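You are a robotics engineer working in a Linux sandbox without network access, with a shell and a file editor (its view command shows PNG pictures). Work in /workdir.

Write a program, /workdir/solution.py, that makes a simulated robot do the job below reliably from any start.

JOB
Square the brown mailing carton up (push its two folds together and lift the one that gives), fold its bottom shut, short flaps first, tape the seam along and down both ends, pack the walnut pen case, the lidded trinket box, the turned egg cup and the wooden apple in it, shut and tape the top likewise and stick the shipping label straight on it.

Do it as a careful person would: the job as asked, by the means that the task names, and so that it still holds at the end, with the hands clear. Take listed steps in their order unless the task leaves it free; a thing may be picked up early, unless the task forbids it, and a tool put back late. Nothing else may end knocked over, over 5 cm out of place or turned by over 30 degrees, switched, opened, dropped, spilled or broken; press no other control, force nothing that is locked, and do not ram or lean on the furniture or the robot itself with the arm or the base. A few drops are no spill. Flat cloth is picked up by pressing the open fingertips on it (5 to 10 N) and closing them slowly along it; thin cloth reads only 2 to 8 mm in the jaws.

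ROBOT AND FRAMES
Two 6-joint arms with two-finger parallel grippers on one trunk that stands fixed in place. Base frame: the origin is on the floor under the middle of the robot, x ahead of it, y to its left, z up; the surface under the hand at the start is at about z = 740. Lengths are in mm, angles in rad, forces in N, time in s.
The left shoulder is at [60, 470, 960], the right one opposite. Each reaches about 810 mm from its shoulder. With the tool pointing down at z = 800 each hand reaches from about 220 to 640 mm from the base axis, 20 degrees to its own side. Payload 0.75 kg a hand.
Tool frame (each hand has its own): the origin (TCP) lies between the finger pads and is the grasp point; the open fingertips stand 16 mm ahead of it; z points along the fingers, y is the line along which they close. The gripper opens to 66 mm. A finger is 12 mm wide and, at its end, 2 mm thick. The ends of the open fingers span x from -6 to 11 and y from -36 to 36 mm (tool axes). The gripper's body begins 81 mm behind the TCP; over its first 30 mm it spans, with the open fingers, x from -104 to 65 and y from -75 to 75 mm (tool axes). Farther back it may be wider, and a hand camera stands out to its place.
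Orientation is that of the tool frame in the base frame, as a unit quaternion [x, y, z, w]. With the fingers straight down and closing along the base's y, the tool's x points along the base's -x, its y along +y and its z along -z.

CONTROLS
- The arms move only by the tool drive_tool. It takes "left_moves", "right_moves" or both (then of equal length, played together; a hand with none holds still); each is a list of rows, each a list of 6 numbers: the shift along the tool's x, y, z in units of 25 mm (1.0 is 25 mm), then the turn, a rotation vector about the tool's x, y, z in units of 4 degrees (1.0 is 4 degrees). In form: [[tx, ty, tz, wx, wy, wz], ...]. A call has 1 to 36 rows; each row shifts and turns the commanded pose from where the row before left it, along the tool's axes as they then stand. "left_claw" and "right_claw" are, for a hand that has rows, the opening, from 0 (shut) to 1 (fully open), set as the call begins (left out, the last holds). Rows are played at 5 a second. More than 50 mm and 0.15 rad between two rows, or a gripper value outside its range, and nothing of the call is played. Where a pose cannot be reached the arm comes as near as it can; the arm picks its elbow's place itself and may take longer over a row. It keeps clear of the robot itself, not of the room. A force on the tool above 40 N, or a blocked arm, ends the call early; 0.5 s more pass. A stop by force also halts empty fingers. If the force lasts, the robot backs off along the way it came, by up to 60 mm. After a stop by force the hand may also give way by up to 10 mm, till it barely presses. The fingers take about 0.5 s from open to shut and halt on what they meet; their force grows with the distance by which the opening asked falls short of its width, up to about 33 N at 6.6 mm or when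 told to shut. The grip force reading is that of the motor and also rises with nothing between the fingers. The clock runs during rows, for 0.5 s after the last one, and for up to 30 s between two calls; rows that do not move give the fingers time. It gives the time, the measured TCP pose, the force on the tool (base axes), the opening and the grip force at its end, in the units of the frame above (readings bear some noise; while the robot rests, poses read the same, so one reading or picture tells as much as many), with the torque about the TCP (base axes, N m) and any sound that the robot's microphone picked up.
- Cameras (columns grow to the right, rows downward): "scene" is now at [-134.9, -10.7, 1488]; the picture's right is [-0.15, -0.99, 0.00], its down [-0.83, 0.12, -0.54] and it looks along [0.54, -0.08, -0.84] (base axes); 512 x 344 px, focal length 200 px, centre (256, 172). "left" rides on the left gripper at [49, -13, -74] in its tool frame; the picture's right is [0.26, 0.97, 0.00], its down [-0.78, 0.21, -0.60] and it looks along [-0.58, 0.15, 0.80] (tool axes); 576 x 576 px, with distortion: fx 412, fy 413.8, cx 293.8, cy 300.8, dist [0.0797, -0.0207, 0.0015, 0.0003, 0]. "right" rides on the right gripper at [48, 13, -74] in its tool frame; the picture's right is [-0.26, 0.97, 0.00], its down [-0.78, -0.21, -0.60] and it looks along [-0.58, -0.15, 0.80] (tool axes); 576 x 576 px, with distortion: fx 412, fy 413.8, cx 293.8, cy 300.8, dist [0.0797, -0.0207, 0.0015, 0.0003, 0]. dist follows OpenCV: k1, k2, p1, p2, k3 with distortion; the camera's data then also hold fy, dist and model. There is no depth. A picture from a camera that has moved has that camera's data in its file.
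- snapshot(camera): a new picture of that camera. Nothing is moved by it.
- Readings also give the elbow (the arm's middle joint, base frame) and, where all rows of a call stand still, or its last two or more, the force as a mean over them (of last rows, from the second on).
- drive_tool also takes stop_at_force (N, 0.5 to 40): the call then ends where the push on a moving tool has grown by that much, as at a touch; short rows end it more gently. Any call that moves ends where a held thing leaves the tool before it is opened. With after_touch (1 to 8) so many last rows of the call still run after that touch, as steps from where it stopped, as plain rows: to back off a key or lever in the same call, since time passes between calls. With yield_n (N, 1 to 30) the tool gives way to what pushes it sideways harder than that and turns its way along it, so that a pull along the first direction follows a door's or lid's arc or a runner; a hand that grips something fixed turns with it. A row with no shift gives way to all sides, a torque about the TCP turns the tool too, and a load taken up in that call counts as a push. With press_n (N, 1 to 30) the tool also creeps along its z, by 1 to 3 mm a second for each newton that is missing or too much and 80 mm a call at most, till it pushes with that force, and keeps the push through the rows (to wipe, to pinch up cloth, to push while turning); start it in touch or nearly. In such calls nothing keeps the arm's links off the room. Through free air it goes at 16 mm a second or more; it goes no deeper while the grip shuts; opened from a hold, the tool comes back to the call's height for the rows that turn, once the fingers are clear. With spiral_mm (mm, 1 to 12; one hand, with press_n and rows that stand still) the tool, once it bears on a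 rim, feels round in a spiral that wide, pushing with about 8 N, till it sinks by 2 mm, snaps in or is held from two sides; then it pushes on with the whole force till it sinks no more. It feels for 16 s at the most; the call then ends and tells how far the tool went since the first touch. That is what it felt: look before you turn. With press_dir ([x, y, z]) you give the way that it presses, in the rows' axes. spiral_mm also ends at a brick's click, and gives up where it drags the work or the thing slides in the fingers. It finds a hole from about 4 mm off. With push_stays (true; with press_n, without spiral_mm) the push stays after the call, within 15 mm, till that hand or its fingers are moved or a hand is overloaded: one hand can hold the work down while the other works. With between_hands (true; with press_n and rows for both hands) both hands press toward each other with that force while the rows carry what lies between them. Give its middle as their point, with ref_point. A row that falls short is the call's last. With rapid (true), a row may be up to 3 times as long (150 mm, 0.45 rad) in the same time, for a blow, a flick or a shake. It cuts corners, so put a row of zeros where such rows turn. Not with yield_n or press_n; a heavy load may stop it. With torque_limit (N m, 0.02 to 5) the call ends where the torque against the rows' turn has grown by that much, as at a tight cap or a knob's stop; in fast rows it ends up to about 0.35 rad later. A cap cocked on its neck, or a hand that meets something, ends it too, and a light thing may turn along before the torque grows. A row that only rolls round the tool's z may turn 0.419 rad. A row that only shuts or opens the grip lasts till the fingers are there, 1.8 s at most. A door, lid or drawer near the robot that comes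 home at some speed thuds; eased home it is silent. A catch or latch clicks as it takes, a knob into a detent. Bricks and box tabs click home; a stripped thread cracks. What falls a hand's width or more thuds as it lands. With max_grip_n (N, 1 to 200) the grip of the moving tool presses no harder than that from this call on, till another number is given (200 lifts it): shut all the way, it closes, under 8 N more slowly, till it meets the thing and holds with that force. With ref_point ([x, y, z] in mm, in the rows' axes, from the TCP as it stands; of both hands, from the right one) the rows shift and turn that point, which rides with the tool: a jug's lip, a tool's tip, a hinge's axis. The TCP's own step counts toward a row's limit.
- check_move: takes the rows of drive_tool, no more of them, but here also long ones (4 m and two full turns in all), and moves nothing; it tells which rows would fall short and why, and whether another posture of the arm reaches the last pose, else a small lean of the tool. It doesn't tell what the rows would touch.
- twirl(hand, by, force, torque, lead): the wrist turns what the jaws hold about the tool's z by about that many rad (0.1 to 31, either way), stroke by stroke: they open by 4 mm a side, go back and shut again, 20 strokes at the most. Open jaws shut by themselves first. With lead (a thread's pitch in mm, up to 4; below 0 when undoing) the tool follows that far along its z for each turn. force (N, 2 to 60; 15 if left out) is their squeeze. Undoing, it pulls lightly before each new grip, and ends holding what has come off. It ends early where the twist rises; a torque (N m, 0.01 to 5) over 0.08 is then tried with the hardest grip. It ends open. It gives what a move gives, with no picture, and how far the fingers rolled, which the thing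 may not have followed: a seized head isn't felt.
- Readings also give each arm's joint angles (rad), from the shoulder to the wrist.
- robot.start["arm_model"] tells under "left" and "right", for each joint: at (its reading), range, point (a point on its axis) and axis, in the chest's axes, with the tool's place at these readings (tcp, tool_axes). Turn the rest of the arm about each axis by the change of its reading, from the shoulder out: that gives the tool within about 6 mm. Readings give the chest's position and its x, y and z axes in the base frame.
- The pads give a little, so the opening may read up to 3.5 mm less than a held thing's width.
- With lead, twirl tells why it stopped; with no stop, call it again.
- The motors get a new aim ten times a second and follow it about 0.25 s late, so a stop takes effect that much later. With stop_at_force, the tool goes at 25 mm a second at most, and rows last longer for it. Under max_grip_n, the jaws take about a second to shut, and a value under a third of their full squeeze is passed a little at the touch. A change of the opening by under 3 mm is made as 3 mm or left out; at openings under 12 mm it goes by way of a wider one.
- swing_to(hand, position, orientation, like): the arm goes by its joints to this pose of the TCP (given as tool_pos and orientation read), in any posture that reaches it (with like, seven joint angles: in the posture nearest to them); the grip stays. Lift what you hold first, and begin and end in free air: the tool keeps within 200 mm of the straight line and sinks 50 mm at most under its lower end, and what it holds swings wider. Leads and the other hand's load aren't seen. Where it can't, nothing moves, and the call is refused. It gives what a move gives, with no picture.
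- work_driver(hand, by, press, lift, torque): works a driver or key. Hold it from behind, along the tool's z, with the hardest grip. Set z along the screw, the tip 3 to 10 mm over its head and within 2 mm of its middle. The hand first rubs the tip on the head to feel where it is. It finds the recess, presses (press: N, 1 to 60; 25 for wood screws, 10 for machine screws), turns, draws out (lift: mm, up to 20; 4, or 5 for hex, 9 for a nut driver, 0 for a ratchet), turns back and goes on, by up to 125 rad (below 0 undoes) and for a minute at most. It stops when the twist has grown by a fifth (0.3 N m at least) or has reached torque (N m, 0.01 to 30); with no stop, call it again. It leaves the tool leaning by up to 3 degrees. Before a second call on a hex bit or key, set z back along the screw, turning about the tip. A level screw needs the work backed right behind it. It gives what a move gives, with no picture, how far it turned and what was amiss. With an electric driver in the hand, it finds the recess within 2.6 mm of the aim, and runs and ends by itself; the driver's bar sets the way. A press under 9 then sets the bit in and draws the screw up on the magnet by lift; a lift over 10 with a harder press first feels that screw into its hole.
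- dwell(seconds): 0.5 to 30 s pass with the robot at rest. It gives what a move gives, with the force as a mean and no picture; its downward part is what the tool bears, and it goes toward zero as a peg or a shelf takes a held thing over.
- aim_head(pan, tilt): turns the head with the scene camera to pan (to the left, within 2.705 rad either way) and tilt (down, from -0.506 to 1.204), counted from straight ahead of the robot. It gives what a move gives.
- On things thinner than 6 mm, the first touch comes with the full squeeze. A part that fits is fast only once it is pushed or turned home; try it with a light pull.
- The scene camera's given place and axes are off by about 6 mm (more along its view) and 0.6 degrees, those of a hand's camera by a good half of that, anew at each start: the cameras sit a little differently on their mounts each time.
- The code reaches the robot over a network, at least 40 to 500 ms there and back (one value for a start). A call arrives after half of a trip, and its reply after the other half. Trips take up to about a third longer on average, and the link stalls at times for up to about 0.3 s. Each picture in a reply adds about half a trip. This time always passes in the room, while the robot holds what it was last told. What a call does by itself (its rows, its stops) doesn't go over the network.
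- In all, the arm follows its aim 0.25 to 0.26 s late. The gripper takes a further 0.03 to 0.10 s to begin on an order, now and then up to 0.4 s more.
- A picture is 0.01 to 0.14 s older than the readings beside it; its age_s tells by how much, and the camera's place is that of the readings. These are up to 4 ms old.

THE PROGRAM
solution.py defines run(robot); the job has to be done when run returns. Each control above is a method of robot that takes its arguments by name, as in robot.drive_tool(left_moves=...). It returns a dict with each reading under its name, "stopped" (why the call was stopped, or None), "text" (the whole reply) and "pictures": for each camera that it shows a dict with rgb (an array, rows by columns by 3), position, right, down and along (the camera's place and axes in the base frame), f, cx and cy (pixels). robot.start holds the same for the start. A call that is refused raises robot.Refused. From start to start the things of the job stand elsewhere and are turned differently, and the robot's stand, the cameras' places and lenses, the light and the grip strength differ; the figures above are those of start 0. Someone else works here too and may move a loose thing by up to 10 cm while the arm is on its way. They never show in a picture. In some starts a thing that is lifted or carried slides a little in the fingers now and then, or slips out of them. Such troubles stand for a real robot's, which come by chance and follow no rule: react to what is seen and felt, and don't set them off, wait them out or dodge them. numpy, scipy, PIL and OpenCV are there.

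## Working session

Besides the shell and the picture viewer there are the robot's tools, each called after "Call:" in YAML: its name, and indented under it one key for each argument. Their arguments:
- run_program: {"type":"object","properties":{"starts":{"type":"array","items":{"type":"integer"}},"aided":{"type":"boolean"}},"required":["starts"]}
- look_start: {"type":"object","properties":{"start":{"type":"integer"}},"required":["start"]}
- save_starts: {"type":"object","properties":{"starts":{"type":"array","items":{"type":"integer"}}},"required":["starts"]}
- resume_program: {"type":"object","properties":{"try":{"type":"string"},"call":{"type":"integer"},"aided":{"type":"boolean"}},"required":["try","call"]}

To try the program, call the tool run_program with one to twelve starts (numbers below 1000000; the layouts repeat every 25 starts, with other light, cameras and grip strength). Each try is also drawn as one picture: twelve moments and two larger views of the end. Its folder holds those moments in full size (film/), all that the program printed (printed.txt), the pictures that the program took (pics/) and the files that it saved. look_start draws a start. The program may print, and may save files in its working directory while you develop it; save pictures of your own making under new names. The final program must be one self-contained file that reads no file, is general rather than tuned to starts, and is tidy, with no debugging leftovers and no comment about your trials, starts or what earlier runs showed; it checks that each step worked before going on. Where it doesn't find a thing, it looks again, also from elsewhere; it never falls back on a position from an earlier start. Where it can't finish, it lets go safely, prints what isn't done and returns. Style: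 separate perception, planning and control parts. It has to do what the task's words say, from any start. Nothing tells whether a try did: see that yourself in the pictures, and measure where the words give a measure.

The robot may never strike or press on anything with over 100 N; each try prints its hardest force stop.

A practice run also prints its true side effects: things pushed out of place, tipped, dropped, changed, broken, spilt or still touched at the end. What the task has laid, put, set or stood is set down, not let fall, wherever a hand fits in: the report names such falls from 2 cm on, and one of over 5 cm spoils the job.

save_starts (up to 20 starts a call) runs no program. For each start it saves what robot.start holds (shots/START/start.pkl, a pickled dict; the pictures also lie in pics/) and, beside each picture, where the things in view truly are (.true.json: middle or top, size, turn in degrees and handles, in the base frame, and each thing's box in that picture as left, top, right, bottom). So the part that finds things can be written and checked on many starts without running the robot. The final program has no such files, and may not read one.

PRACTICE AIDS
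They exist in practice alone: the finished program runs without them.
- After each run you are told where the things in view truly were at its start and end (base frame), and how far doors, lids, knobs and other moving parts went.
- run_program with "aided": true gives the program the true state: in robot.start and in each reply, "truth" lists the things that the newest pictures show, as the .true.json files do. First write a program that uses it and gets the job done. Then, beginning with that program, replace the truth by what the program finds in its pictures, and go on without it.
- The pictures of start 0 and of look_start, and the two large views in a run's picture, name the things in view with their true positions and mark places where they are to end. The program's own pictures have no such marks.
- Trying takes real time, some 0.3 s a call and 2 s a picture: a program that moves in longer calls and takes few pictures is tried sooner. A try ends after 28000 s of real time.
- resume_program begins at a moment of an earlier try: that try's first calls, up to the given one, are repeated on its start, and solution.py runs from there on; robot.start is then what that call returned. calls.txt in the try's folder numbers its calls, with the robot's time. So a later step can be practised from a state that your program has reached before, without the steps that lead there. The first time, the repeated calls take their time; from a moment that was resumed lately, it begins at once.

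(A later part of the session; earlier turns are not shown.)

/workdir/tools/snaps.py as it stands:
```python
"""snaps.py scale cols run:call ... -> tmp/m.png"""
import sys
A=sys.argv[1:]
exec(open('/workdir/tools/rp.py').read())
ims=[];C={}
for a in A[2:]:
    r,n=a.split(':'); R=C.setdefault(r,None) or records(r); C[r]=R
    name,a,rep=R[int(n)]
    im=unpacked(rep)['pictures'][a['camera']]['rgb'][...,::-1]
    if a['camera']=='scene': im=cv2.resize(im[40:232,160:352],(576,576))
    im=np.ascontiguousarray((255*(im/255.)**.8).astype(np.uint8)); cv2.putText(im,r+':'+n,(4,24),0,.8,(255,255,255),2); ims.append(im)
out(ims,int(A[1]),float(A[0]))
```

```bash
cd /workdir && for s in 167 169 172; do echo == $s; grep -a 'STEP\|WORKPLACE\|MOVING\|PRINT T\|SIGHT pen\|SIGHT egg\|CAL \[' runs/092_start$s/log.txt | awk -v s=$s '(s==172 && !/SIGHT pen/)||(s!=172 && !/SIGHT egg/)' | cut -c1-130 | head -48; done
```

```text
== 167
0 STEP 0 look round t0
40 CAL [ 426.9 -130.2  740. ] -92.74983393263877 W [2.  1.7 0. ] 0.25016606736123953 [-0.4 -3.5  5.9] [[238.166259765625, 199.5264
42 SIGHT pen case None True [ 590.3 -138. ] -87 err [-1.6 -0.5] 1.3 age 0 0.4s
42 STEP 1 make room t83
46 SIGHT pen case None True [ 590.2 -138.4] -87 err [-1.7 -0.9] 1.5 age 0 0.0s
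46 WORKPLACE ([(array([ 422.7, -130.7]), -87)], ['trinket box', 'apple', 'pen case']) 3.5s
46 MOVING [('right', 8, array([ 590.2, -138.4]), 20), ('right', 30, array([ 400., -470.]), 20)] 0.1s
48 SIGHT pen case right True [ 591.5 -137. ] -88 err [-0.4  0.5] 0.6 age 0 0.0s
48 MOVING [('right', 8, array([ 591.5, -137. ]), 20), ('right', 30, array([ 400., -470.]), 20)] 0.1s
55 SIGHT pen case right True [607.6 -58. ] -89 err [0.  1.4] -0.5 age 0 0.2s
55 PRINT Trouble with the step 'make room': the pen case has been moved.
66 SIGHT pen case None True [607.5 -57.9] -89 err [-0.   1.5] -0.3 age 0 0.0s
66 WORKPLACE ([(array([ 422.9, -130.5]), -87)], ['trinket box', 'apple']) 1.3s
66 MOVING [('right', 31, array([313.9,  51.1]), 0), ('right', 25, array([ 420., -470.]), 0)] 0.0s
70 MOVING [('right', 32, array([311.,  52.]), 0), ('right', 25, array([ 420., -470.]), 0)] 0.0s
95 MOVING [('right', 21, array([411.2,  58.8]), 20), ('right', 12, array([ 380., -530.]), 20)] 0.1s
98 MOVING [('right', 21, array([410.2,  59.1]), 20), ('right', 12, array([ 380., -530.]), 20)] 0.1s
132 SIGHT pen case None True [607.7 -58.4] -89 err [0.1 1.1] -0.2 age 0 0.0s
132 WORKPLACE ([], []) 0.5s
132 MOVING None 0.0s
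136 SIGHT pen case None True [607.5 -58.3] -89 err [-0.   1.1] 0.2 age 0 0.0s
136 MOVING [('right', 4, array([ 600., -455.]), 0), ('right', 3, array([381.3, -89. ]), 0)] 0.0s
136 MOVING None 0.0s
136 MOVING None 0.0s
136 MOVING None 0.0s
136 MOVING None 0.0s
140 SIGHT pen case None True [607.6 -58.7] -89 err [0.  0.7] -0.3 age 0 0.0s
140 WORKPLACE ([], []) 0.5s
144 SIGHT pen case None True [607.5 -59. ] -89 err [-0.1  0.4] -0.4 age 0 0.0s
144 MOVING [('right', 15, array([ 673.7, -159.5]), 30), ('right', 40, array([ 580., -440.]), 30)] 0.0s
147 MOVING [('right', 15, array([ 677.7, -160.1]), 30), ('right', 40, array([ 580., -440.]), 30)] 0.1s
172 SIGHT pen case None True [607.6 -58.8] -89 err [0.1 0.6] -0.3 age 0 0.0s
172 WORKPLACE ([], []) 0.5s
172 STEP 2 square the carton up t270
226 STEP 3 stand it bottom up t379
245 STEP 4 fold the bottom shut t408
337 STEP 5 tape the bottom t528
462 STEP 6 tip the carton over t758
488 STEP 7 stand it upright t809
508 STEP 8 spread the flaps t840
546 STEP 9 pack the pen case t898
550 SIGHT pen case None False [607.6 -58.8] -89  0.2s
551 SIGHT pen case None False [607.6 -58.8] -89  0.5s
554 SIGHT pen case right True [606.6 -57.8] -89 err [-1.   1.6] -0.0 age 0 0.6s
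554 MOVING None 0.0s
554 MOVING None 0.0s
554 MOVING None 0.0s
554 MOVING None 0.0s
== 169
0 STEP 0 look round t0
40 CAL [466.6 -26.4 740. ] -82.6387024436598 W [-2.8  0.4  0. ] -0.6387024436597889 [-0.1 -2.2  6.5] [[244.0001220703125, -583.999
42 SIGHT pen case None True [ 672.8 -149.8] -89 err [0.6 3.8] 1.8 age 0 0.5s
42 STEP 1 make room t89
46 SIGHT pen case None True [ 672.8 -149.8] -89 err [0.6 3.8] 2.0 age 0 0.0s
46 WORKPLACE ([(array([ 426., -200.]), -82)], ['trinket box', 'egg cup']) 2.0s
46 MOVING [('right', 11, array([314.9, 168.4]), 30), ('right', 13, array([ 340., -500.]), 30)] 0.1s
48 MOVING [('right', 12, array([317.1, 168.1]), 30), ('right', 12, array([ 340., -500.]), 30)] 0.1s
65 MOVING [('right', 25, array([418.2, 128.2]), 40), ('right', 26, array([ 460., -530.]), 40)] 0.1s
68 MOVING [('right', 23, array([422.1, 127.7]), 40), ('right', 26, array([ 460., -530.]), 40)] 0.0s
118 SIGHT pen case None True [ 673.  -149.9] -89 err [0.8 3.7] 1.8 age 0 0.0s
118 WORKPLACE ([(array([ 356.7, -111.5]), -75), (array([ 366., -110.]), -87)], []) 1.7s
154 SIGHT pen case None True [ 672.8 -149.8] -89 err [0.6 3.8] 1.5 age 0 0.0s
154 WORKPLACE ([(array([ 366., -110.]), -85)], []) 1.3s
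171 SIGHT pen case None True [ 672.9 -149.9] -89 err [0.7 3.8] 1.7 age 0 0.0s
171 WORKPLACE ([(array([ 366., -110.]), -84)], []) 1.2s
187 SIGHT pen case None True [ 672.6 -150.2] -89 err [0.4 3.5] 1.6 age 0 0.0s
187 WORKPLACE ([], []) 0.8s
187 MOVING None 0.0s
187 MOVING None 0.1s
191 SIGHT pen case None True [ 672.9 -149.5] -89 err [0.6 4.2] 1.7 age 0 0.0s
191 MOVING None 0.0s
191 MOVING None 0.0s
191 MOVING None 0.0s
191 MOVING None 0.0s
191 MOVING None 0.0s
191 MOVING None 0.0s
191 MOVING None 0.0s
191 MOVING None 0.0s
191 MOVING None 0.0s
191 MOVING None 0.0s
191 MOVING None 0.0s
191 MOVING None 0.0s
191 MOVING None 0.0s
191 MOVING None 0.0s
191 MOVING None 0.0s
191 MOVING None 0.0s
191 MOVING None 0.0s
191 MOVING None 0.0s
191 MOVING None 0.0s
191 MOVING None 0.0s
193 SIGHT pen case right True [ 672.7 -151.4] -91 err [0.5 2.2] -0.7 age 0 0.0s
214 SIGHT pen case None True [ 615.  -122.3] -133 err [0.5 3.7] -0.3 age 0 0.0s
214 MOVING None 0.0s
214 MOVING None 0.0s
214 MOVING None 0.0s
214 MOVING None 0.0s
214 MOVING None 0.0s
== 172
0 STEP 0 look round t0
40 CAL [ 317.9 -116.1  740. ] -88.87883022223369 W [-1. -4.  0.] 0.12116977776631181 [ 2.1  2.1 -2.1] [[212.0, -632.0], [892.0, -6
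42 SIGHT egg cup None True [311.7  56.8] 0 err [ 0.1 -1.1] 0.0 age 0 0.1s
42 STEP 1 make room t91
46 SIGHT egg cup None True [311.8  56.8] 0 err [ 0.2 -1. ] 0.0 age 0 0.0s
46 WORKPLACE ([(array([ 390., -215.]), -89)], ['tape gun', 'trinket box', 'apple', 'pen case', 'egg cup']) 8.0s
79 MOVING [('right', 3, array([ 600., -455.]), 0), ('right', 3, array([381.3, -89. ]), 0)] 0.1s
79 MOVING [('right', 17, array([ 556.7, -157.2]), 0), ('right', 44, array([ 320., -545.]), 0)] 0.0s
84 MOVING [('right', 3, array([ 600., -455.]), 0), ('right', 3, array([381.3, -89. ]), 0)] 0.0s
84 MOVING [('right', 11, array([ 560.7, -157.3]), 0), ('right', 44, array([ 320., -545.]), 0)] 0.0s
106 MOVING None 0.0s
106 MOVING None 0.0s
106 MOVING None 0.0s
106 MOVING None 0.0s
106 MOVING None 0.0s
106 MOVING None 0.0s
106 MOVING None 0.1s
106 MOVING None 0.1s
106 MOVING None 0.1s
106 MOVING None 0.1s
106 MOVING None 0.1s
106 MOVING None 0.1s
106 MOVING [('right', 20, array([529.4, -20.2]), 20), ('right', 19, array([ 580., -440.]), 20)] 0.0s
108 MOVING None 0.0s
108 MOVING None 0.0s
108 MOVING None 0.0s
108 MOVING None 0.0s
108 MOVING None 0.0s
108 MOVING None 0.0s
108 MOVING None 0.1s
108 MOVING None 0.1s
108 MOVING None 0.1s
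108 MOVING None 0.1s
108 MOVING None 0.1s
108 MOVING None 0.1s
108 MOVING [('right', 18, array([531.6, -19.5]), 20), ('right', 19, array([ 580., -440.]), 20)] 0.0s
128 MOVING None 0.0s
128 MOVING None 0.0s
128 MOVING None 0.0s
128 MOVING None 0.0s
128 MOVING None 0.0s
128 MOVING None 0.0s
128 MOVING None 0.1s
128 MOVING None 0.1s
128 MOVING None 0.1s
128 MOVING None 0.1s
128 MOVING None 0.1s
128 MOVING None 0.1s
```

```bash
cd /workdir && cat src/46_planner.py
```

```text
# ======================================================================================
# Planning: the hands' ways for each part of the job
# ======================================================================================


def possible(plan, *arguments):
    """Whether plan finds a way."""
    try:
        plan(*arguments)
        return True
    except Failed:
        return False


class Planner:
    """Chooses ways for the two arms among the given blocks. Raises Failed where there is none."""

    def __init__(self, left, right, blocks):
        self.left, self.right, self.blocks = left, right, list(blocks)

    def way(self, what, arms, options, gap, parts=(), carried=(), enough=25.0):
        """The best of options (cost, poses, detail) for one of the arms, clear of parts too."""
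        room, options = Room(self.blocks + list(parts)), list(options)
        ways = [best_way(arm, options, gap, room, carried, enough) for arm in arms]
        if not any(ways):
            raise Failed(f"there is no room or reach to {what}")
        return max(filter(None, ways), key=lambda way: min(way.room, enough) - way.cost)

    def viewing(self, arms, target, distance, directions, parts):
        """A pose, if there is one, from which a hand's camera sees target, in one of the directions from it."""
        ways = []
        for arm in arms:
            options = [(k, [looking(arm, target + distance * unit(direction), target, up, 22 * DEG)], None)
                       for k, direction in enumerate(directions) for up in (Z, X, -X, Y, -Y)
                       if abs(unit(direction) @ up) < 0.95]
            ways.append(best_way(arm, options, FULL_GAP, Room(self.blocks + parts), enough=40))
        return max(filter(None, ways), key=lambda way: min(way.room, 40) - way.cost, default=None)

    # ---- the carton

    def sliding(self, start, goal, lean=FLAT_LEAN):
        """The open fingertips that press the carton flat and take it from start to goal: on its middle, or to
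        turn it, on its end."""
        x, across = (75 + SHORT * np.cos(lean), X) if start.apart(goal)[1] > DEG else (SHORT / 2, Y)
        spots = [tip_at(np.array([x, 0, 11]), axes(-Z, sign * across)) for sign in SIGNS]
        options = [(0, [(start @ spot).backed(55 + SHORT * np.sin(lean)), start @ spot, goal @ spot], None) for spot in spots]
        return self.way("slide the carton", [self.right, self.left], options, FULL_GAP)

    def squaring(self, place, lean=2):
        """The ways of the hand that stops the left fold and of the one that lifts the right, from lean
        on. They cost the more, the longer the lever is on which the soft first joint has to push."""
        stop = [stop_pose(place, lean, 18, 70), stop_pose(place, lean), stop_pose(place, 90), stop_pose(place, 90).backed(170)]
        first = fold_pose(place, lean).shifted(8 * place.R[:, 0])
        lift = ([first.shifted(70 * Z), first] + [fold_pose(place, each) for each in (25, 50, 78) if each > lean]
                + [fold_pose(place, 78, 5), fold_pose(place, 90, 35)] + [overfold_pose(place, each) for each in (90, 115, 145)])
        ways = []
        for what, arm, poses, gap in (("stop the left fold", self.left, stop, 0),
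                                      ("lift the right fold", self.right, lift, FULL_GAP)):
            lever = abs((poses[1].p - arm.shoulder) @ place.R[:, 1])
            ways.append(self.way(what, [arm], [(0.4 * max(lever - 375, 0), poses, None)], gap))
        return ways

    def standing_up(self, carton):
        """A pinch of the lying carton's upper wall that stands it at the place of work."""
        goal = at_work(carton)
        path, options = carry_path(carton, goal, [45, 45, 45, 42, 38, 32, 26, 20, 16]), []
        for more, sign in itertools.product((0, 5), SIGNS):
            grip = carton.placed(Pose()).hinge(2) @ Pose([0, 0, -3], axes(-Z, sign * X))
            poses = (drawn_back(carton.pose @ grip, ((105, 36 + more), (50, 27 + more), (25, 16 + more)), -carton.pose.R[:, 0])
                     + [pose @ grip for pose in path]
                     + drawn_back(goal.pose @ grip, ((50, 10), (105, 25)), goal.pose.R[:, 0]))
            options.append((3 * more, poses, goal))
        return self.way("stand the carton up", [self.right], options, 56)

    def tipping(self, carton):
        """The two hands' ways that clasp the carton's ends and lay it on its side. Their detail is
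        the outward direction of the wall at each pose."""
        path, ways = carry_path(carton, carton.placed(TIPPED).resting(), [22] * 9), []
        for arm, end in ((self.left, -1), (self.right, 1)):
            options = []
            for roll, first, last in itertools.product(range(0, 360, 30), *[(0, -14, 14)] * 2):
                tilts = np.interp(np.arange(len(path)), [1, len(path) - 2], [first, last]) * DEG
                toward = rx(roll * DEG) @ Y
                poses = [pose @ tip_at(np.array([end * END, -24, 26]),
                                       axes(np.sin(tilt) * toward - end * np.cos(tilt) * X, toward),
                                       x=3.8 + 4.6 * np.clip(tilt / 0.1, -1, 1))
                         for pose, tilt in zip(path, tilts)]
                options.append((0.1 * abs(first - last), [poses[0].backed(25)] + poses + [poses[-1].backed(25)],
                                [end * pose.R[:, 0] for pose in path]))
            ways.append(self.way("tip the carton over", [arm], options, 36))
        return ways

    def spreading(self, carton):
        """The ways that push both long flaps out from inside, opposite each other, as far as there is room."""
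        room, pairs = Room(self.blocks), []
        last = {k: next((angle + 4 for angle in range(-104, -121, -4) if room.clearance(
            dots(carton.flap(k, 0, angle * DEG)([[x, 0, FLAP] for x in range(-102, 103, 12)]))) < 5), -120) for k in (0, 2)}
        for along in (55, 65, 45, 35):
            ways = []
            for arm, k, sign in ((self.left, 2, 1), (self.right, 0, -1)):
                poses = [flap_spread(carton, k, angle, sign * along)
                         for angle in np.linspace(carton.flaps[0, k] / DEG + 14, last[k], 10)]
                ways.append(best_way(arm, [(0.4 * abs(along - 55), [poses[0].shifted(45 * Z)] + poses, None)], 0,
                                     Room(self.blocks + carton.blocks(without=[k]))))
            pairs += [ways] * all(ways)
        if not pairs:
            raise Failed("there is no room or reach to spread the flaps")
        return max(pairs, key=lambda ways: min(min(way.room, 20) - way.cost for way in ways))

    def raising(self, carton):
        """The pinches that bend the long flaps so far that they then stand upright, and draw the carton to its place."""
        ways = []
        for arm, k in ((self.left, 2), (self.right, 0)):
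            options, now = [], carton.flaps[0, k] / DEG
            for sign, side in itertools.product(SIGNS, (30, 15, 45)):
                stages = [(carton, angle) for angle in np.linspace(now, UPRIGHT + (UPRIGHT - now) / 3, 9)]
                poses = [flap_pinch(each, k, angle, (50, FLAP - 24), side, sign) for each, angle in stages + [(at_work(carton), UPRIGHT)]]
                options.append((0.3 * abs(side - 30), [poses[0].backed(50)] + poses, None))
            ways.append(self.way("raise the flaps", [arm], options, 26, carton.blocks(without=[k])))
        return ways

    def folding_short(self, carton):
        """The strokes that fold both short flaps: the left with shut fingers, the right with one
        of its open ones, so that it ends as a wedge between the flaps. They are offset so as to
        push the tube square."""
        angles, parts = (-25, -10, 10, 30, 50, 70, 92), carton.blocks(without=[1, 3])
        shut, spread, offset = [], [], np.clip(1.2 * (90 - carton.lean / DEG), -6, 6)
        for sign, most in itertools.product(SIGNS, (80, 70, 60)):
            stages = zip(angles, (51, 51, 51, 51, 48, 45, 42), np.minimum((80, 80, 75, 58, 46, 42, 42), most))
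            shut.append((0.5 * (80 - most), flap_stroke(carton, 3, offset + 22, stages, sign * X), None))
            stages = zip(angles, (51, 51, 51, 51, 56, 61, 63), np.minimum((80, 80, 72, 55, 36, 16, 0), most))
            spread.append((0.5 * (80 - most), flap_stroke(carton, 1, offset - 22, stages, sign * X, sign * 34), None))
        parts = [part for part in parts if part.size[0] > SHORT + 10]
        return (self.way("fold the near short flap", [self.left], shut, 0, parts),
                self.way("fold the far short flap", [self.right], spread, FULL_GAP, parts))

    def pinching_long(self, carton):
        """The left hand's pinch on the end of its long flap, which folds that over the short ones."""
        options = []
        for side, sign in itertools.product((90, 80, 70, 60, 40, 30), SIGNS):
            spot = ry(side * DEG) @ [0, 0, -26] + [LONG / 2 - 2.5, 0, FLAP - 14 * (side / 90) ** 2]
            poses = [flap_pinch(carton, 2, angle, spot[::2], side, sign)
                     for angle in [*np.linspace(carton.flaps[0, 2] / DEG, 62, 9), 40]]
            options.append((0.15 * abs(90 - side), [poses[0].backed(45)] + poses + [poses[-1].backed(45)], None))
        return self.way("pinch the long flap", [self.left], options, 36)

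    def pushing_long(self, carton, along, gap):
        """The right hand's stroke that folds the other long flap, at that place along it. Its detail is the flap's angles."""
        angles, options = np.linspace(min(carton.flaps[0, 0] / DEG, 30) - 16, 92, 9), []
        for most, sign in itertools.product((36, 28, 20), SIGNS):
            stages = zip(angles, np.linspace(56, 52, 9), np.clip(85 - angles, 6, most))
            options.append((0.8 * (36 - most), flap_stroke(carton, 0, along, stages, sign * Y), angles))
        return self.way("fold the long flap", [self.right], options, gap)

    def holding_shut(self, carton):
        """The left hand's stroke that presses its long flap down with one finger, and ends with the other
        finger across the seam."""
        options = [(0.3 * (45 - most), [
            tips_on_flap(carton, 2, angle, (72, 53), carton.pose.R @ rx(-min(90 - angle, most) * DEG) @ ry(-15 * DEG) @ axes(-Z, -X), y=18)
            for angle in range(0, 91, 15)], None) for most in (45, 35, 25)]
        return self.way("hold the flaps down", [self.left], options, 34)

    def holding_aside(self, carton):
        """The left hand's way down on its long flap, out of the gun's path."""
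        pose = tip_at(carton.pose([-60, 58, LID]), carton.pose.R @ rx(-35 * DEG) @ axes(-Z, -Y), x=-0.8)
        return self.way("hold the carton", [self.left], [(0, [pose.shifted(25 * Z), pose], None)], 40)

    def turning(self, carton):
        """The two hands' ways that turn the shut carton toward its place by opposite corners, as far as they
        reach. Their detail is the carton as it then stands."""
        room, home, plans = Room(self.blocks), at_work(carton).pose, []

        def clearance(points):    # as high up as the label hangs
            return room.clearance(dots([[x, y, TABLE + FEEDER_TOP] for x, y, _ in points]))

        middle = max((home.p - [x, y, 0] for x in (0, 8, 16, 24) for y in (0, 12, 24)),
                     key=lambda p: min(clearance([p]), 142) - 0.1 * np.linalg.norm(p - home.p))
        turn_left = wrap(home.yaw - carton.pose.yaw)
        ways_round = [turn_left] + [turn_left - np.copysign(2 * np.pi, turn_left)] * int(abs(turn_left) > 160 * DEG)
        for whole, most, first in itertools.product(ways_round, (95, 70, 45, 25), range(4)):
            by, ways = np.clip(whole, -most * DEG, most * DEG), []
            track = [carton.placed(carton.pose.toward(Pose(middle, rz(by) @ carton.pose.R), share)) for share in np.linspace(0, 1, 8)]
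            stages = [(track[0], 10), *[(each, 0) for each in track[1:]], (track[-1], 10)]
            for arm, k in ((self.left, first), (self.right, (first + 2) % 4)):
                options = []
                for lean, tilt, sign in itertools.product((0, 20, -20), (0, 15, -15), SIGNS):
                    poses = [behind_corner(each, k, np.sign(by), tilt, lean, sign, off) for each, off in stages]
                    options.append((0.1 * abs(tilt) + 0.4 * abs(lean),
                                    [poses[0].shifted(45 * Z)] + poses + [poses[-1].shifted(45 * Z)], track[-1]))
                ways.append(best_way(arm, options, 0, room, enough=15))
                if not ways[-1]:
                    break
            if all(ways) and min(map(ball_gap, ways[0].balls, ways[1].balls)) > 15:
                corners = np.concatenate([each.boxes().reshape(-1, 3) for each in track[1:]])
                plans.append((min(way.merit for way in ways) + 0.3 * abs(by) / DEG + 3 * min(clearance(corners), 10), ways))
        if not plans:
            raise Failed("there is no room or reach to turn the carton")
        return max(plans, key=lambda plan: plan[0])[1]

    # ---- tape and label

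    def taking_gun(self, pose, grip=GUN_GRIP):
        """The way that lifts the gun. If it can be, the wrist is bent backward, as it is for taping;
        the forearm only rolls that far if the tool leans a little."""
        choices = sorted((0.12 * abs(swing - 20) + 0.6 * abs(lean - 5) + 0.1 * abs(pull), lean, swing, pull) for lean, swing, pull
                         in itertools.product((0, 5, 8, 11, 14, 18), (-40, -10, 10, 20, 30, 40, 55, 75, 100, 130), (0, 50, -60)))

        def options():
            return ((cost, gun_lift(pose, grip, *choice), None) for cost, *choice in choices)

        way = best_way(self.right, options(), 50, Room(self.blocks), enough=14, backward=True)
        return way if way and way.room > 5 else self.way("take the tape gun", [self.right], options(), 50, enough=14)

    def toppling(self, pose):
        """The way that takes the gun, which stands on edge at pose, by its handle and tips it toward its side."""
        foot, options = on_table(*pose.p[:2], pose.yaw), []
        axis = np.cross(Z, -pose.R[:, 2])
        for tilt, sign in itertools.product((10, 20, 30, 40, 50), SIGNS):
            pinch = tip_at(pose([-70, -16.5, 29]) - 5 * Z, foot.R @ ry(-tilt * DEG) @ axes(-Z, sign * X))
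            poses = [pinch.turned(angle * DEG * axis, foot.p) for angle in range(0, 55, 9)]
            options.append((0.3 * tilt, [pinch.backed(110)] + poses + [poses[-1].backed(70)], None))
        return self.way("lay the tape gun flat", [self.right], options, 56)

    def taping(self, carton, grip=GUN_GRIP):
        """The gun's way over the carton. Its detail is the handle's rise on the far wall and on the near
        one, and the grip to reckon with: a twist of the gun may be left as it is, wholly or in part.
        The more squarely the handle points at a wall, the harder the fingers can press the roller on."""
        out, options = END + ROLLER_RADIUS, []
        for far, near, share in itertools.product((160, 148, 138), (12, 18, 24, 29, 33, 37), (0, 0.3, 0.6)):
            R = grip.toward(GUN_GRIP, share).R
            reckoned = Pose(ROLLER - R @ grip.inverse()(ROLLER), R)
            stages = [(out + 15, 8, 110), (out, 2, far), (out, 25, far), (out, 50, 120), (90, 76, 92), (85, 64, 68), (-26, 64, 68),
                      (-90, 64, 58), (-out, 43, near_wall_rise(near, 43)), (-out, 2, near), (-out, 2, 62), (-out - 50, 14, 62)]
            if roller_pose(carton, *stages[1])(ROLL)[2] > TABLE + ROLL_RADIUS:
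                cost = 1.2 * (near - 12) + 0.5 * (160 - far) + 2 * reckoned.apart(grip)[1] / DEG + share
                options.append((cost, [roller_pose(carton, *stage) @ reckoned for stage in stages], (far, near, reckoned)))
        return self.way("tape the seam", [self.right], sorted(options, key=lambda option: option[0]), GUN.width,
                        carried=GUN.blocks_at(grip.inverse()), enough=12)

    def peeling(self, pose, carton):
        """The way that takes the label off its feeder so that it can be stuck on. Its detail is the grip."""
        plans = []
        for arm, sign, side in itertools.product((self.left, self.right), SIGNS, range(-75, 76, 15)):
            grip = label_grip(side, sign)
            pinch = label_pinch(pose, grip)
            takes = [(0.2 * (70 - back) + 0.15 * abs(side), [pinch.backed(back), pinch, pinch.shifted(pose.R @ [-8, 0, 20]),
                                                             pinch.shifted(100 * Z).backed(back - 20)], grip) for back in (70, 40)]
            take = best_way(arm, takes, 30, Room(self.blocks + carton.blocks()), enough=15)
            for merit, lay, _ in self.stickings(arm, grip, carton)[:1] if take else ():
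                plans.append((merit + take.merit - 2 * np.abs(take.start - lay.start).max(), take))
        if not plans:
            raise Failed("there is no room or reach to move the label")
        return max(plans, key=lambda plan: plan[0])[1]

    def stickings(self, arm, grip, carton):
        """(merit, the way that brings the label down, that of the other hand, which presses its far
        end), best first. The ways' detail is the label's pose on the carton."""
        plans = []
        for heading, flap in itertools.product((0, np.pi), SIGNS):
            goal = carton.pose @ Pose([0, 33 * flap, LID], rz(heading))
            descent = label_descent(goal, grip)
            lay = best_way(arm, [(0, [descent[0].shifted(25 * Z)] + descent + [descent[-1].backed(90)], goal)],
                           8, Room(self.blocks))
            press = lay and best_way(self.left if arm is self.right else self.right,
                                     label_presses(goal, [38]), 30, Room(self.blocks))
            if press and ball_gap(lay.balls[-2], press.balls[1]) > 5:
                plans.append((lay.merit + press.merit + flap, lay, press))
        return sorted(plans, key=lambda plan: -plan[0])

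    def smoothing(self, pose):
        """The way that presses the label, which lies at pose, down from end to end."""
        return self.way("press the label down", [self.left, self.right], label_presses(pose, [38, 12, -14, -40]), 30)

    # ---- the items

    def takes(self, thing, pose, room, tilts):
        """(the tool's pose on the item, way) for the ways to take it, cheapest first. A way's detail
        is the item's pose. From under something, it is lifted aslant."""
        lifts = [45 * Z] + [rz(45 * k * DEG) @ [-35, 0, 45] for k in (0, 1, -1, 2, -2, 3, -3, 4)]
        lift = next((lift for lift in lifts if room.clearance(dots(pose.shifted(lift)(thing.skin))) > 6), lifts[0])
        for (cost, grip), arm in itertools.product(grips(thing, tilts), (self.right, self.left)):
            options = ((cost, [(each @ grip).backed(105), each @ grip, (each @ grip).shifted(lift)], each)
                       for each in alike(pose, thing.symmetry) if arm.may_reach(pose.p))
            take = best_way(arm, options, min(thing.width + 18, FULL_GAP), room, enough=12)
            if take:
                yield grip, take

    def putting(self, arm, thing, grip, goals, parts, rise=20):
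        """The way that sets an item, held by grip, at the best of goals (cost, pose), or None."""
        options = ((cost, [(each @ grip).shifted(35 * Z).backed(rise), (each @ grip).shifted(35 * Z),
                           each @ grip, (each @ grip).backed(rise + 45)], each)
                   for cost, goal in goals if arm.may_reach(goal.p) for each in alike(goal, thing.symmetry))
        return best_way(arm, options, thing.width + 8, Room(self.blocks + parts), enough=12)

    def moving(self, thing, pose, goals, parts, tilts, rise=20):
        """The ways that take an item at pose and set it at the best of goals (cost, pose), or None."""
        best, top = None, -np.inf
        for grip, take in self.takes(thing, pose, Room(self.blocks + parts), tilts) if goals else ():
            if 24 - take.cost - goals[0][0] <= top:
                break
            put = self.putting(take.arm, thing, grip, goals, parts, rise)
            if put and put.start[4] * take.start[4] > 0:
                score = min(take.room, 12) + min(put.room, 12) - take.cost - put.cost
                if score > top:
                    best, top = (take, put), score
        return best

    def raking(self, thing, pose, parts, loose=()):
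        """A list with the way, if there is one, of shut fingers that hook behind one end of a long item
        and swing it nearer. The item may nudge the loose blocks. The way's detail holds its poses."""

        def remote(pose):    # how far the wrist has to go to grip it
            return min(np.linalg.norm(pose(170 * end * X) - self.right.shoulder) for end in SIGNS)

        fixed, room, options = Room(self.blocks + parts), Room([*self.blocks, *parts, *loose]), []
        for each, end, angle in itertools.product(alike(pose, np.pi), SIGNS, (55, 40, 25)):
            track = [each.turned(-end * a * DEG * Z, each(-60 * end * X)) for a in np.linspace(0, angle, 5)]
            gain = remote(each) - remote(track[-1])
            swept = dots(np.concatenate([on(thing.skin) for on in track[1:]]))
            nudge = max(4 - room.clearance(swept), 0) if gain > angle and fixed.clearance(swept) > 4 else np.inf
            if nudge < 18:
                for tilt, skew, sign in itertools.product((15, 25, 35, 45, 52), (0, 25, -25), SIGNS):
                    hook = edge_at(np.array([52 * end, 20, 26]), rz(skew * DEG) @ rx(tilt * DEG) @ axes(-Z, sign * Y), 16, -sign)
                    behind = hook.shifted(8 * Y)
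                    poses = [(each @ behind).shifted(55 * Z), each @ behind, *[on @ hook for on in track[1:]],
                             (track[-1] @ behind).shifted(55 * Z)]
                    options.append((0.5 * tilt + 0.1 * abs(skew) - 0.1 * gain + nudge, poses, track))
        return list(filter(None, [best_way(self.right, options, 0, room, enough=15)]))

    def packs_from(self, name, pose):
        """Whether an item at pose can be packed once the carton stands open, or at least be moved by the right hand."""
        thing, carton = THINGS[name], open_carton().folded(1.2 * SPREAD)
        parts = carton.blocks()
        return (any(take.arm is self.right and take.room > 8
                    for _, take in self.takes(thing, pose, Room(self.blocks + parts), ALL_GRIPS))
                or bool(self.moving(thing, pose, slot(carton, name), parts, UPRIGHT_GRIPS, 100)))


# ======================================================================================
# Planning: the use of the table
# ======================================================================================


def later_ways(planner):
    """The ways and the carton's blocks for all that is done to it once it stands."""
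    open_down, open_up = Carton(WORK).resting(), open_carton()
    tipped = open_down.folded(90).placed(TIPPED).resting()
    ways = [*planner.tipping(open_down.folded(90)), planner.standing_up(tipped.over()),
            *planner.spreading(open_up), *planner.raising(open_up.folded(SPREAD)),
            *planner.folding_short(open_up), planner.pinching_long(open_up), planner.taping(open_up)]
    under_flaps = block([-END - 15, -SHORT - 15, 0], [END + 15, SHORT + 15, HEIGHT]).placed(PACKING)
    return ways, open_down.blocks() + tipped.blocks() + [under_flaps]


def early_ways(planner, places):
    """The same for sliding the flat carton through places, squaring it at the last and standing it up."""
    place = places[-1]
    slid = place @ Pose([-30, 0, 0])
    ways = [*planner.squaring(place), planner.standing_up(lying_carton(slid, SQUARE))]
    cartons = [lying_carton(each, lean * DEG) for each, lean in ((place, 45), (place, 90), (slid, 115), (slid, 145))]
    for start, goal in zip(places, places[1:]):
        ways.append(planner.sliding(start, goal))
        cartons += [lying_carton(start.toward(goal, share), FLAT_LEAN) for share in (0.35, 0.7, 1)]
    return ways, [part for carton in cartons for part in carton.blocks()]


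def slidings(start):
    """(cost, places) for the ways to shift and turn the flat carton, cheapest first."""
    plans, askew = [], [wrap(yaw * DEG - start.yaw) for yaw in (-87, -80)]
    for by in {0.0} | {np.clip(by, -most * DEG, most * DEG) for by in askew for most in (10, 20, 40) if abs(by) > 6 * DEG}:
        turning = (6 + 0.1 * abs(by) / DEG) * bool(by)
        plans.append((turning, [start] + [swung(start, by)] * bool(by)))
        for x, y in itertools.product(range(366, 427, 12), range(-215, -105, 15)):
            place = on_table(x, y, start.yaw + by)
            cost = turning + 6 + 0.03 * (start.apart(place)[0] + np.hypot(x - 400, y + 165))
            plans += [(cost, [start, *between, place]) for between in ([[swung(start, by)], [swung(place, -by)]] if by else [[]])]
    return sorted(plans, key=lambda plan: plan[0])


def swept_room(ways, blocks):
    """The room that ways and blocks take up as low down as things stand."""
    balls = np.concatenate([each for way in ways for each in way.balls])
    return Room(blocks, balls[balls[:, 2] - balls[:, 3] < TABLE + 90])


def distance_to(room, name, pose, step=1):
    return room.clearance(dots(pose(THINGS[name].skin[::step])))


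def intrudes(room, name, pose, margin=12.0):
    return any(distance_to(room, name, pose, step) < margin for step in (17, 1))    # a few points tell most cases


def plan_workplace(left, right, fixtures, table, things, start, stuck):
    """Where the flat carton, now at start, is best squared up: the places that it is to be slid to, the
    room that is needed for the job then, and the things that stand in it. The stuck ones have to stay."""
    bare = Planner(left, right, fixtures + blocks_of(things, ITEMS))
    stuck = stuck + [name for name in ITEMS
                     if not any(bare.takes(THINGS[name], things[name], Room(bare.blocks), ALL_GRIPS))]
    best, least = None, np.inf
    for fixed, extra in ((stuck + ["tape gun"], 0), (stuck, 30)):
        planner = Planner(left, right, fixtures + blocks_of({name: things[name] for name in fixed}))
        later = None
        for cost, places in slidings(start):
            if extra + cost >= least:
                break
            try:
                ways, blocks = early_ways(planner, places)
                later = later or later_ways(planner)
            except Failed:
                continue
            gap = min(distance_to(Room(blocks), name, things[name]) for name in fixed)
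            if gap > 0:
                room = swept_room(ways + later[0], blocks + later[1])
                loose = [name for name in things if name not in fixed and intrudes(room, name, things[name])]
                cost += (extra + 3 * len(loose) + 2 * max(0, 15 - min(way.room for way in ways[:2]))
                         + 3 * max(0, 7 - gap) + sum(way.cost for way in ways))
                if cost < least and "tape gun" in loose:
                    rooms = [room, Room(planner.blocks + lying_carton(start, FLAT_LEAN).blocks())]
                    spots = free_spots("tape gun", things["tape gun"], table, rooms, 1)
                    cost += spots[0][0] if spots else np.inf
                if cost < least:
                    best, least = (places[1:], room, loose), cost
    if best is None:
        raise Failed("there is no place to square the carton up")
    return best


def free_spots(name, pose, table, rooms, count):
    """(cost, pose) for the best places on the table, clear of rooms, where a thing that is now at
    pose could stand. Cheap are those that the right arm, which packs, reaches with ease, and for what
    may roll, those far from the table's edge."""
    thing, shoulder, spots = THINGS[name], Arm("right").shoulder, []
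    for x, y in itertools.product(range(240, 660, 20), range(-800, 400, 15)):
        outward = np.array([x, y]) - shoulder[:2]
        cost = np.clip(0.08 * (np.linalg.norm(outward) - 520), 0, 12) + 0.006 * np.hypot(x - pose.p[0], y - pose.p[1])
        cost += 4 * (y > BESIDE - 10)
        if not thing.symmetry:
            cost += 0.06 * max(0, 130 - cv2.pointPolygonTest(table, (x, y), True))
        yaws = {"pen case": np.arctan2(*outward[::-1]) + np.array([0, 0.5, -0.5, SQUARE]),
                "tape gun": pose.yaw + np.array([0, 0.2, -0.2, -0.4, 0.4] if outward[1] < 150 else [])}
        spots += [(cost + k, on_table(x, y, yaw)) for k, yaw in enumerate(yaws.get(name, [pose.yaw]))]
    rim = cv2.convexHull(np.float32(thing.skin[thing.skin[:, 2] < 1, :2]))[:, 0]
    for margin in (18,) if name in ITEMS else (18, 11, 5):
        free = ((cost + 2 * (18 - margin), spot) for cost, spot in sorted(spots, key=lambda each: each[0])
                if all(cv2.pointPolygonTest(table, tuple(spot([*xy, 0])[:2]), True) > 5 for xy in 0.72 * rim)
                and not any(intrudes(room, name, spot, margin) for room in rooms))
        best = list(itertools.islice(free, count))
        if best:
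            return best
    return []
```

```bash
cd /workdir && cat tools/mock_more.py | head -60; python3 tools/snaps.py 1.4 2 92_167:136 92_167:550 92_169:191 92_169:214
```

```text
def why(arm,poses,gap,blocks,carried=(),q=None):
    out=[]
    for P in poses:
        q=arm.joints(P,q)
        if q is None: out.append('far'); continue
        B=arm_balls(arm,q,hand_balls(gap,carried)); d=np.array([[Room([b]).clearance(x[None]) for x in B] for b in blocks]); i,j=np.unravel_index(d.argmin(),d.shape)
        out.append('sp%.0f q5 %.1f b%d/%d %.0f low%.0f'%(200*arm.spare(q),q[4],i,j,d[i,j],(B[18:37,2]-B[18:37,3]).min()-TABLE))
    print('     ',arm.name,' | '.join(out))
if os.environ.get('WHY'):
    _way=Planner.way
    def way(p,what,arms,options,gap,parts=(),carried=(),**k):
        options=list(options)
        try: return _way(p,what,arms,options,gap,parts,carried,**k)
        except Failed:
            if os.environ['WHY'] in what and 'ways:' not in where():
                print('   WHY',what,len(options),[tuple(b.pose.p[:2].round().astype(int).tolist()) for b in p.blocks])
                for o in options[:int(os.environ.get('N',3))]:
                    for a in arms: why(a,o[1],gap,p.blocks+list(parts),carried)
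            raise
    Planner.way=way
def picture(cell,im=None,extra=()):
    S=.36
    def px(p): p=np.array(p,float)[...,:2]; return np.stack([(450-p[...,1])*S,(820-p[...,0])*S],-1).astype(np.int32)
    im=np.full((int(680*S),int(1280*S),3),255,np.uint8); cv2.polylines(im,[px(cell.table)],True,(255,150,100))
    for b in cell.carton.blocks()+cell.fixtures: cv2.polylines(im,[cv2.convexHull(px(b.corners))],True,(0,120,200))
    for n,P in cell.things.items():
        for b in THINGS[n].blocks_at(P): cv2.polylines(im,[cv2.convexHull(px(b.skin))],True,{'pen':(20,50,90),'tri':(200,0,160),'egg':(0,180,180),'app':(0,140,0),'lab':(0,0,0),'tap':(0,0,255)}[n[:3]],2)
    for y in (470,-470): cv2.circle(im,tuple(px([60,y]).tolist()),int(600*S),(220,220,220))
    im[-1]=0; im[:,-1]=0; return im
TILES=[]
if os.environ.get('TURN'):
    _ct=check_tape
    def check_tape(cell):
        _ct(cell)
        if cell.packed and not hasattr(cell,'turned'):
            cell.turned=1; cell.carton=cell.carton.reversed(); print('   turning'); hold_shut(cell); cell.body.press({cell.left:0*Z}); cell.body.move({cell.left:cell.left.retreat(90)}); cell.park()
MOVE=os.environ.get('MOVE')
if MOVE:
    _ci=Cell.close_in
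    def close_in(c,hand,name,pose,near):
        m=c.body.robot
        if not hasattr(m,'k'): m.rng=np.random.default_rng(int(MOVE)*100+s); m.k=m.rng.integers(0,5)
        m.k-=name in ITEMS
        if m.k==-1 and name in ITEMS and MOVE!='89' or MOVE=='89' and name=='trinket box' and m.k>-50:
            m.k=-99; p=c.things[name]; room=Room(blocks_of(c.things,[name])+c.carton_blocks()+c.fixtures)
            for _ in range(200):
                a,r=m.rng.uniform(0,7),m.rng.uniform(45,100); new=on_table(*(p.p[:2]+r*np.array([np.cos(a),np.sin(a)])),p.yaw+m.rng.normal()*.3)
                if MOVE=='89': new=on_table(613,-67,0)
                if MOVE=='89' or distance_to(room,name,new)>8 and cv2.pointPolygonTest(c.table,tuple(new.p[:2]),True)>40 and new.p[0]<680: break
            print('   moved',name,p.p[:2].round(),new.p[:2].round()); c.things[name]=new; raise Moved
        return _ci(c,hand,name,pose,near)
    Cell.close_in=close_in
class Moved(Exception): pass
def stepper(job,step):
    for _ in range(3):
        try: return step()
        except Moved: job.recover()
if os.environ.get('RAKE'):
    _fetch=fetch
    def fetch(cell,name,*a,**k):
```

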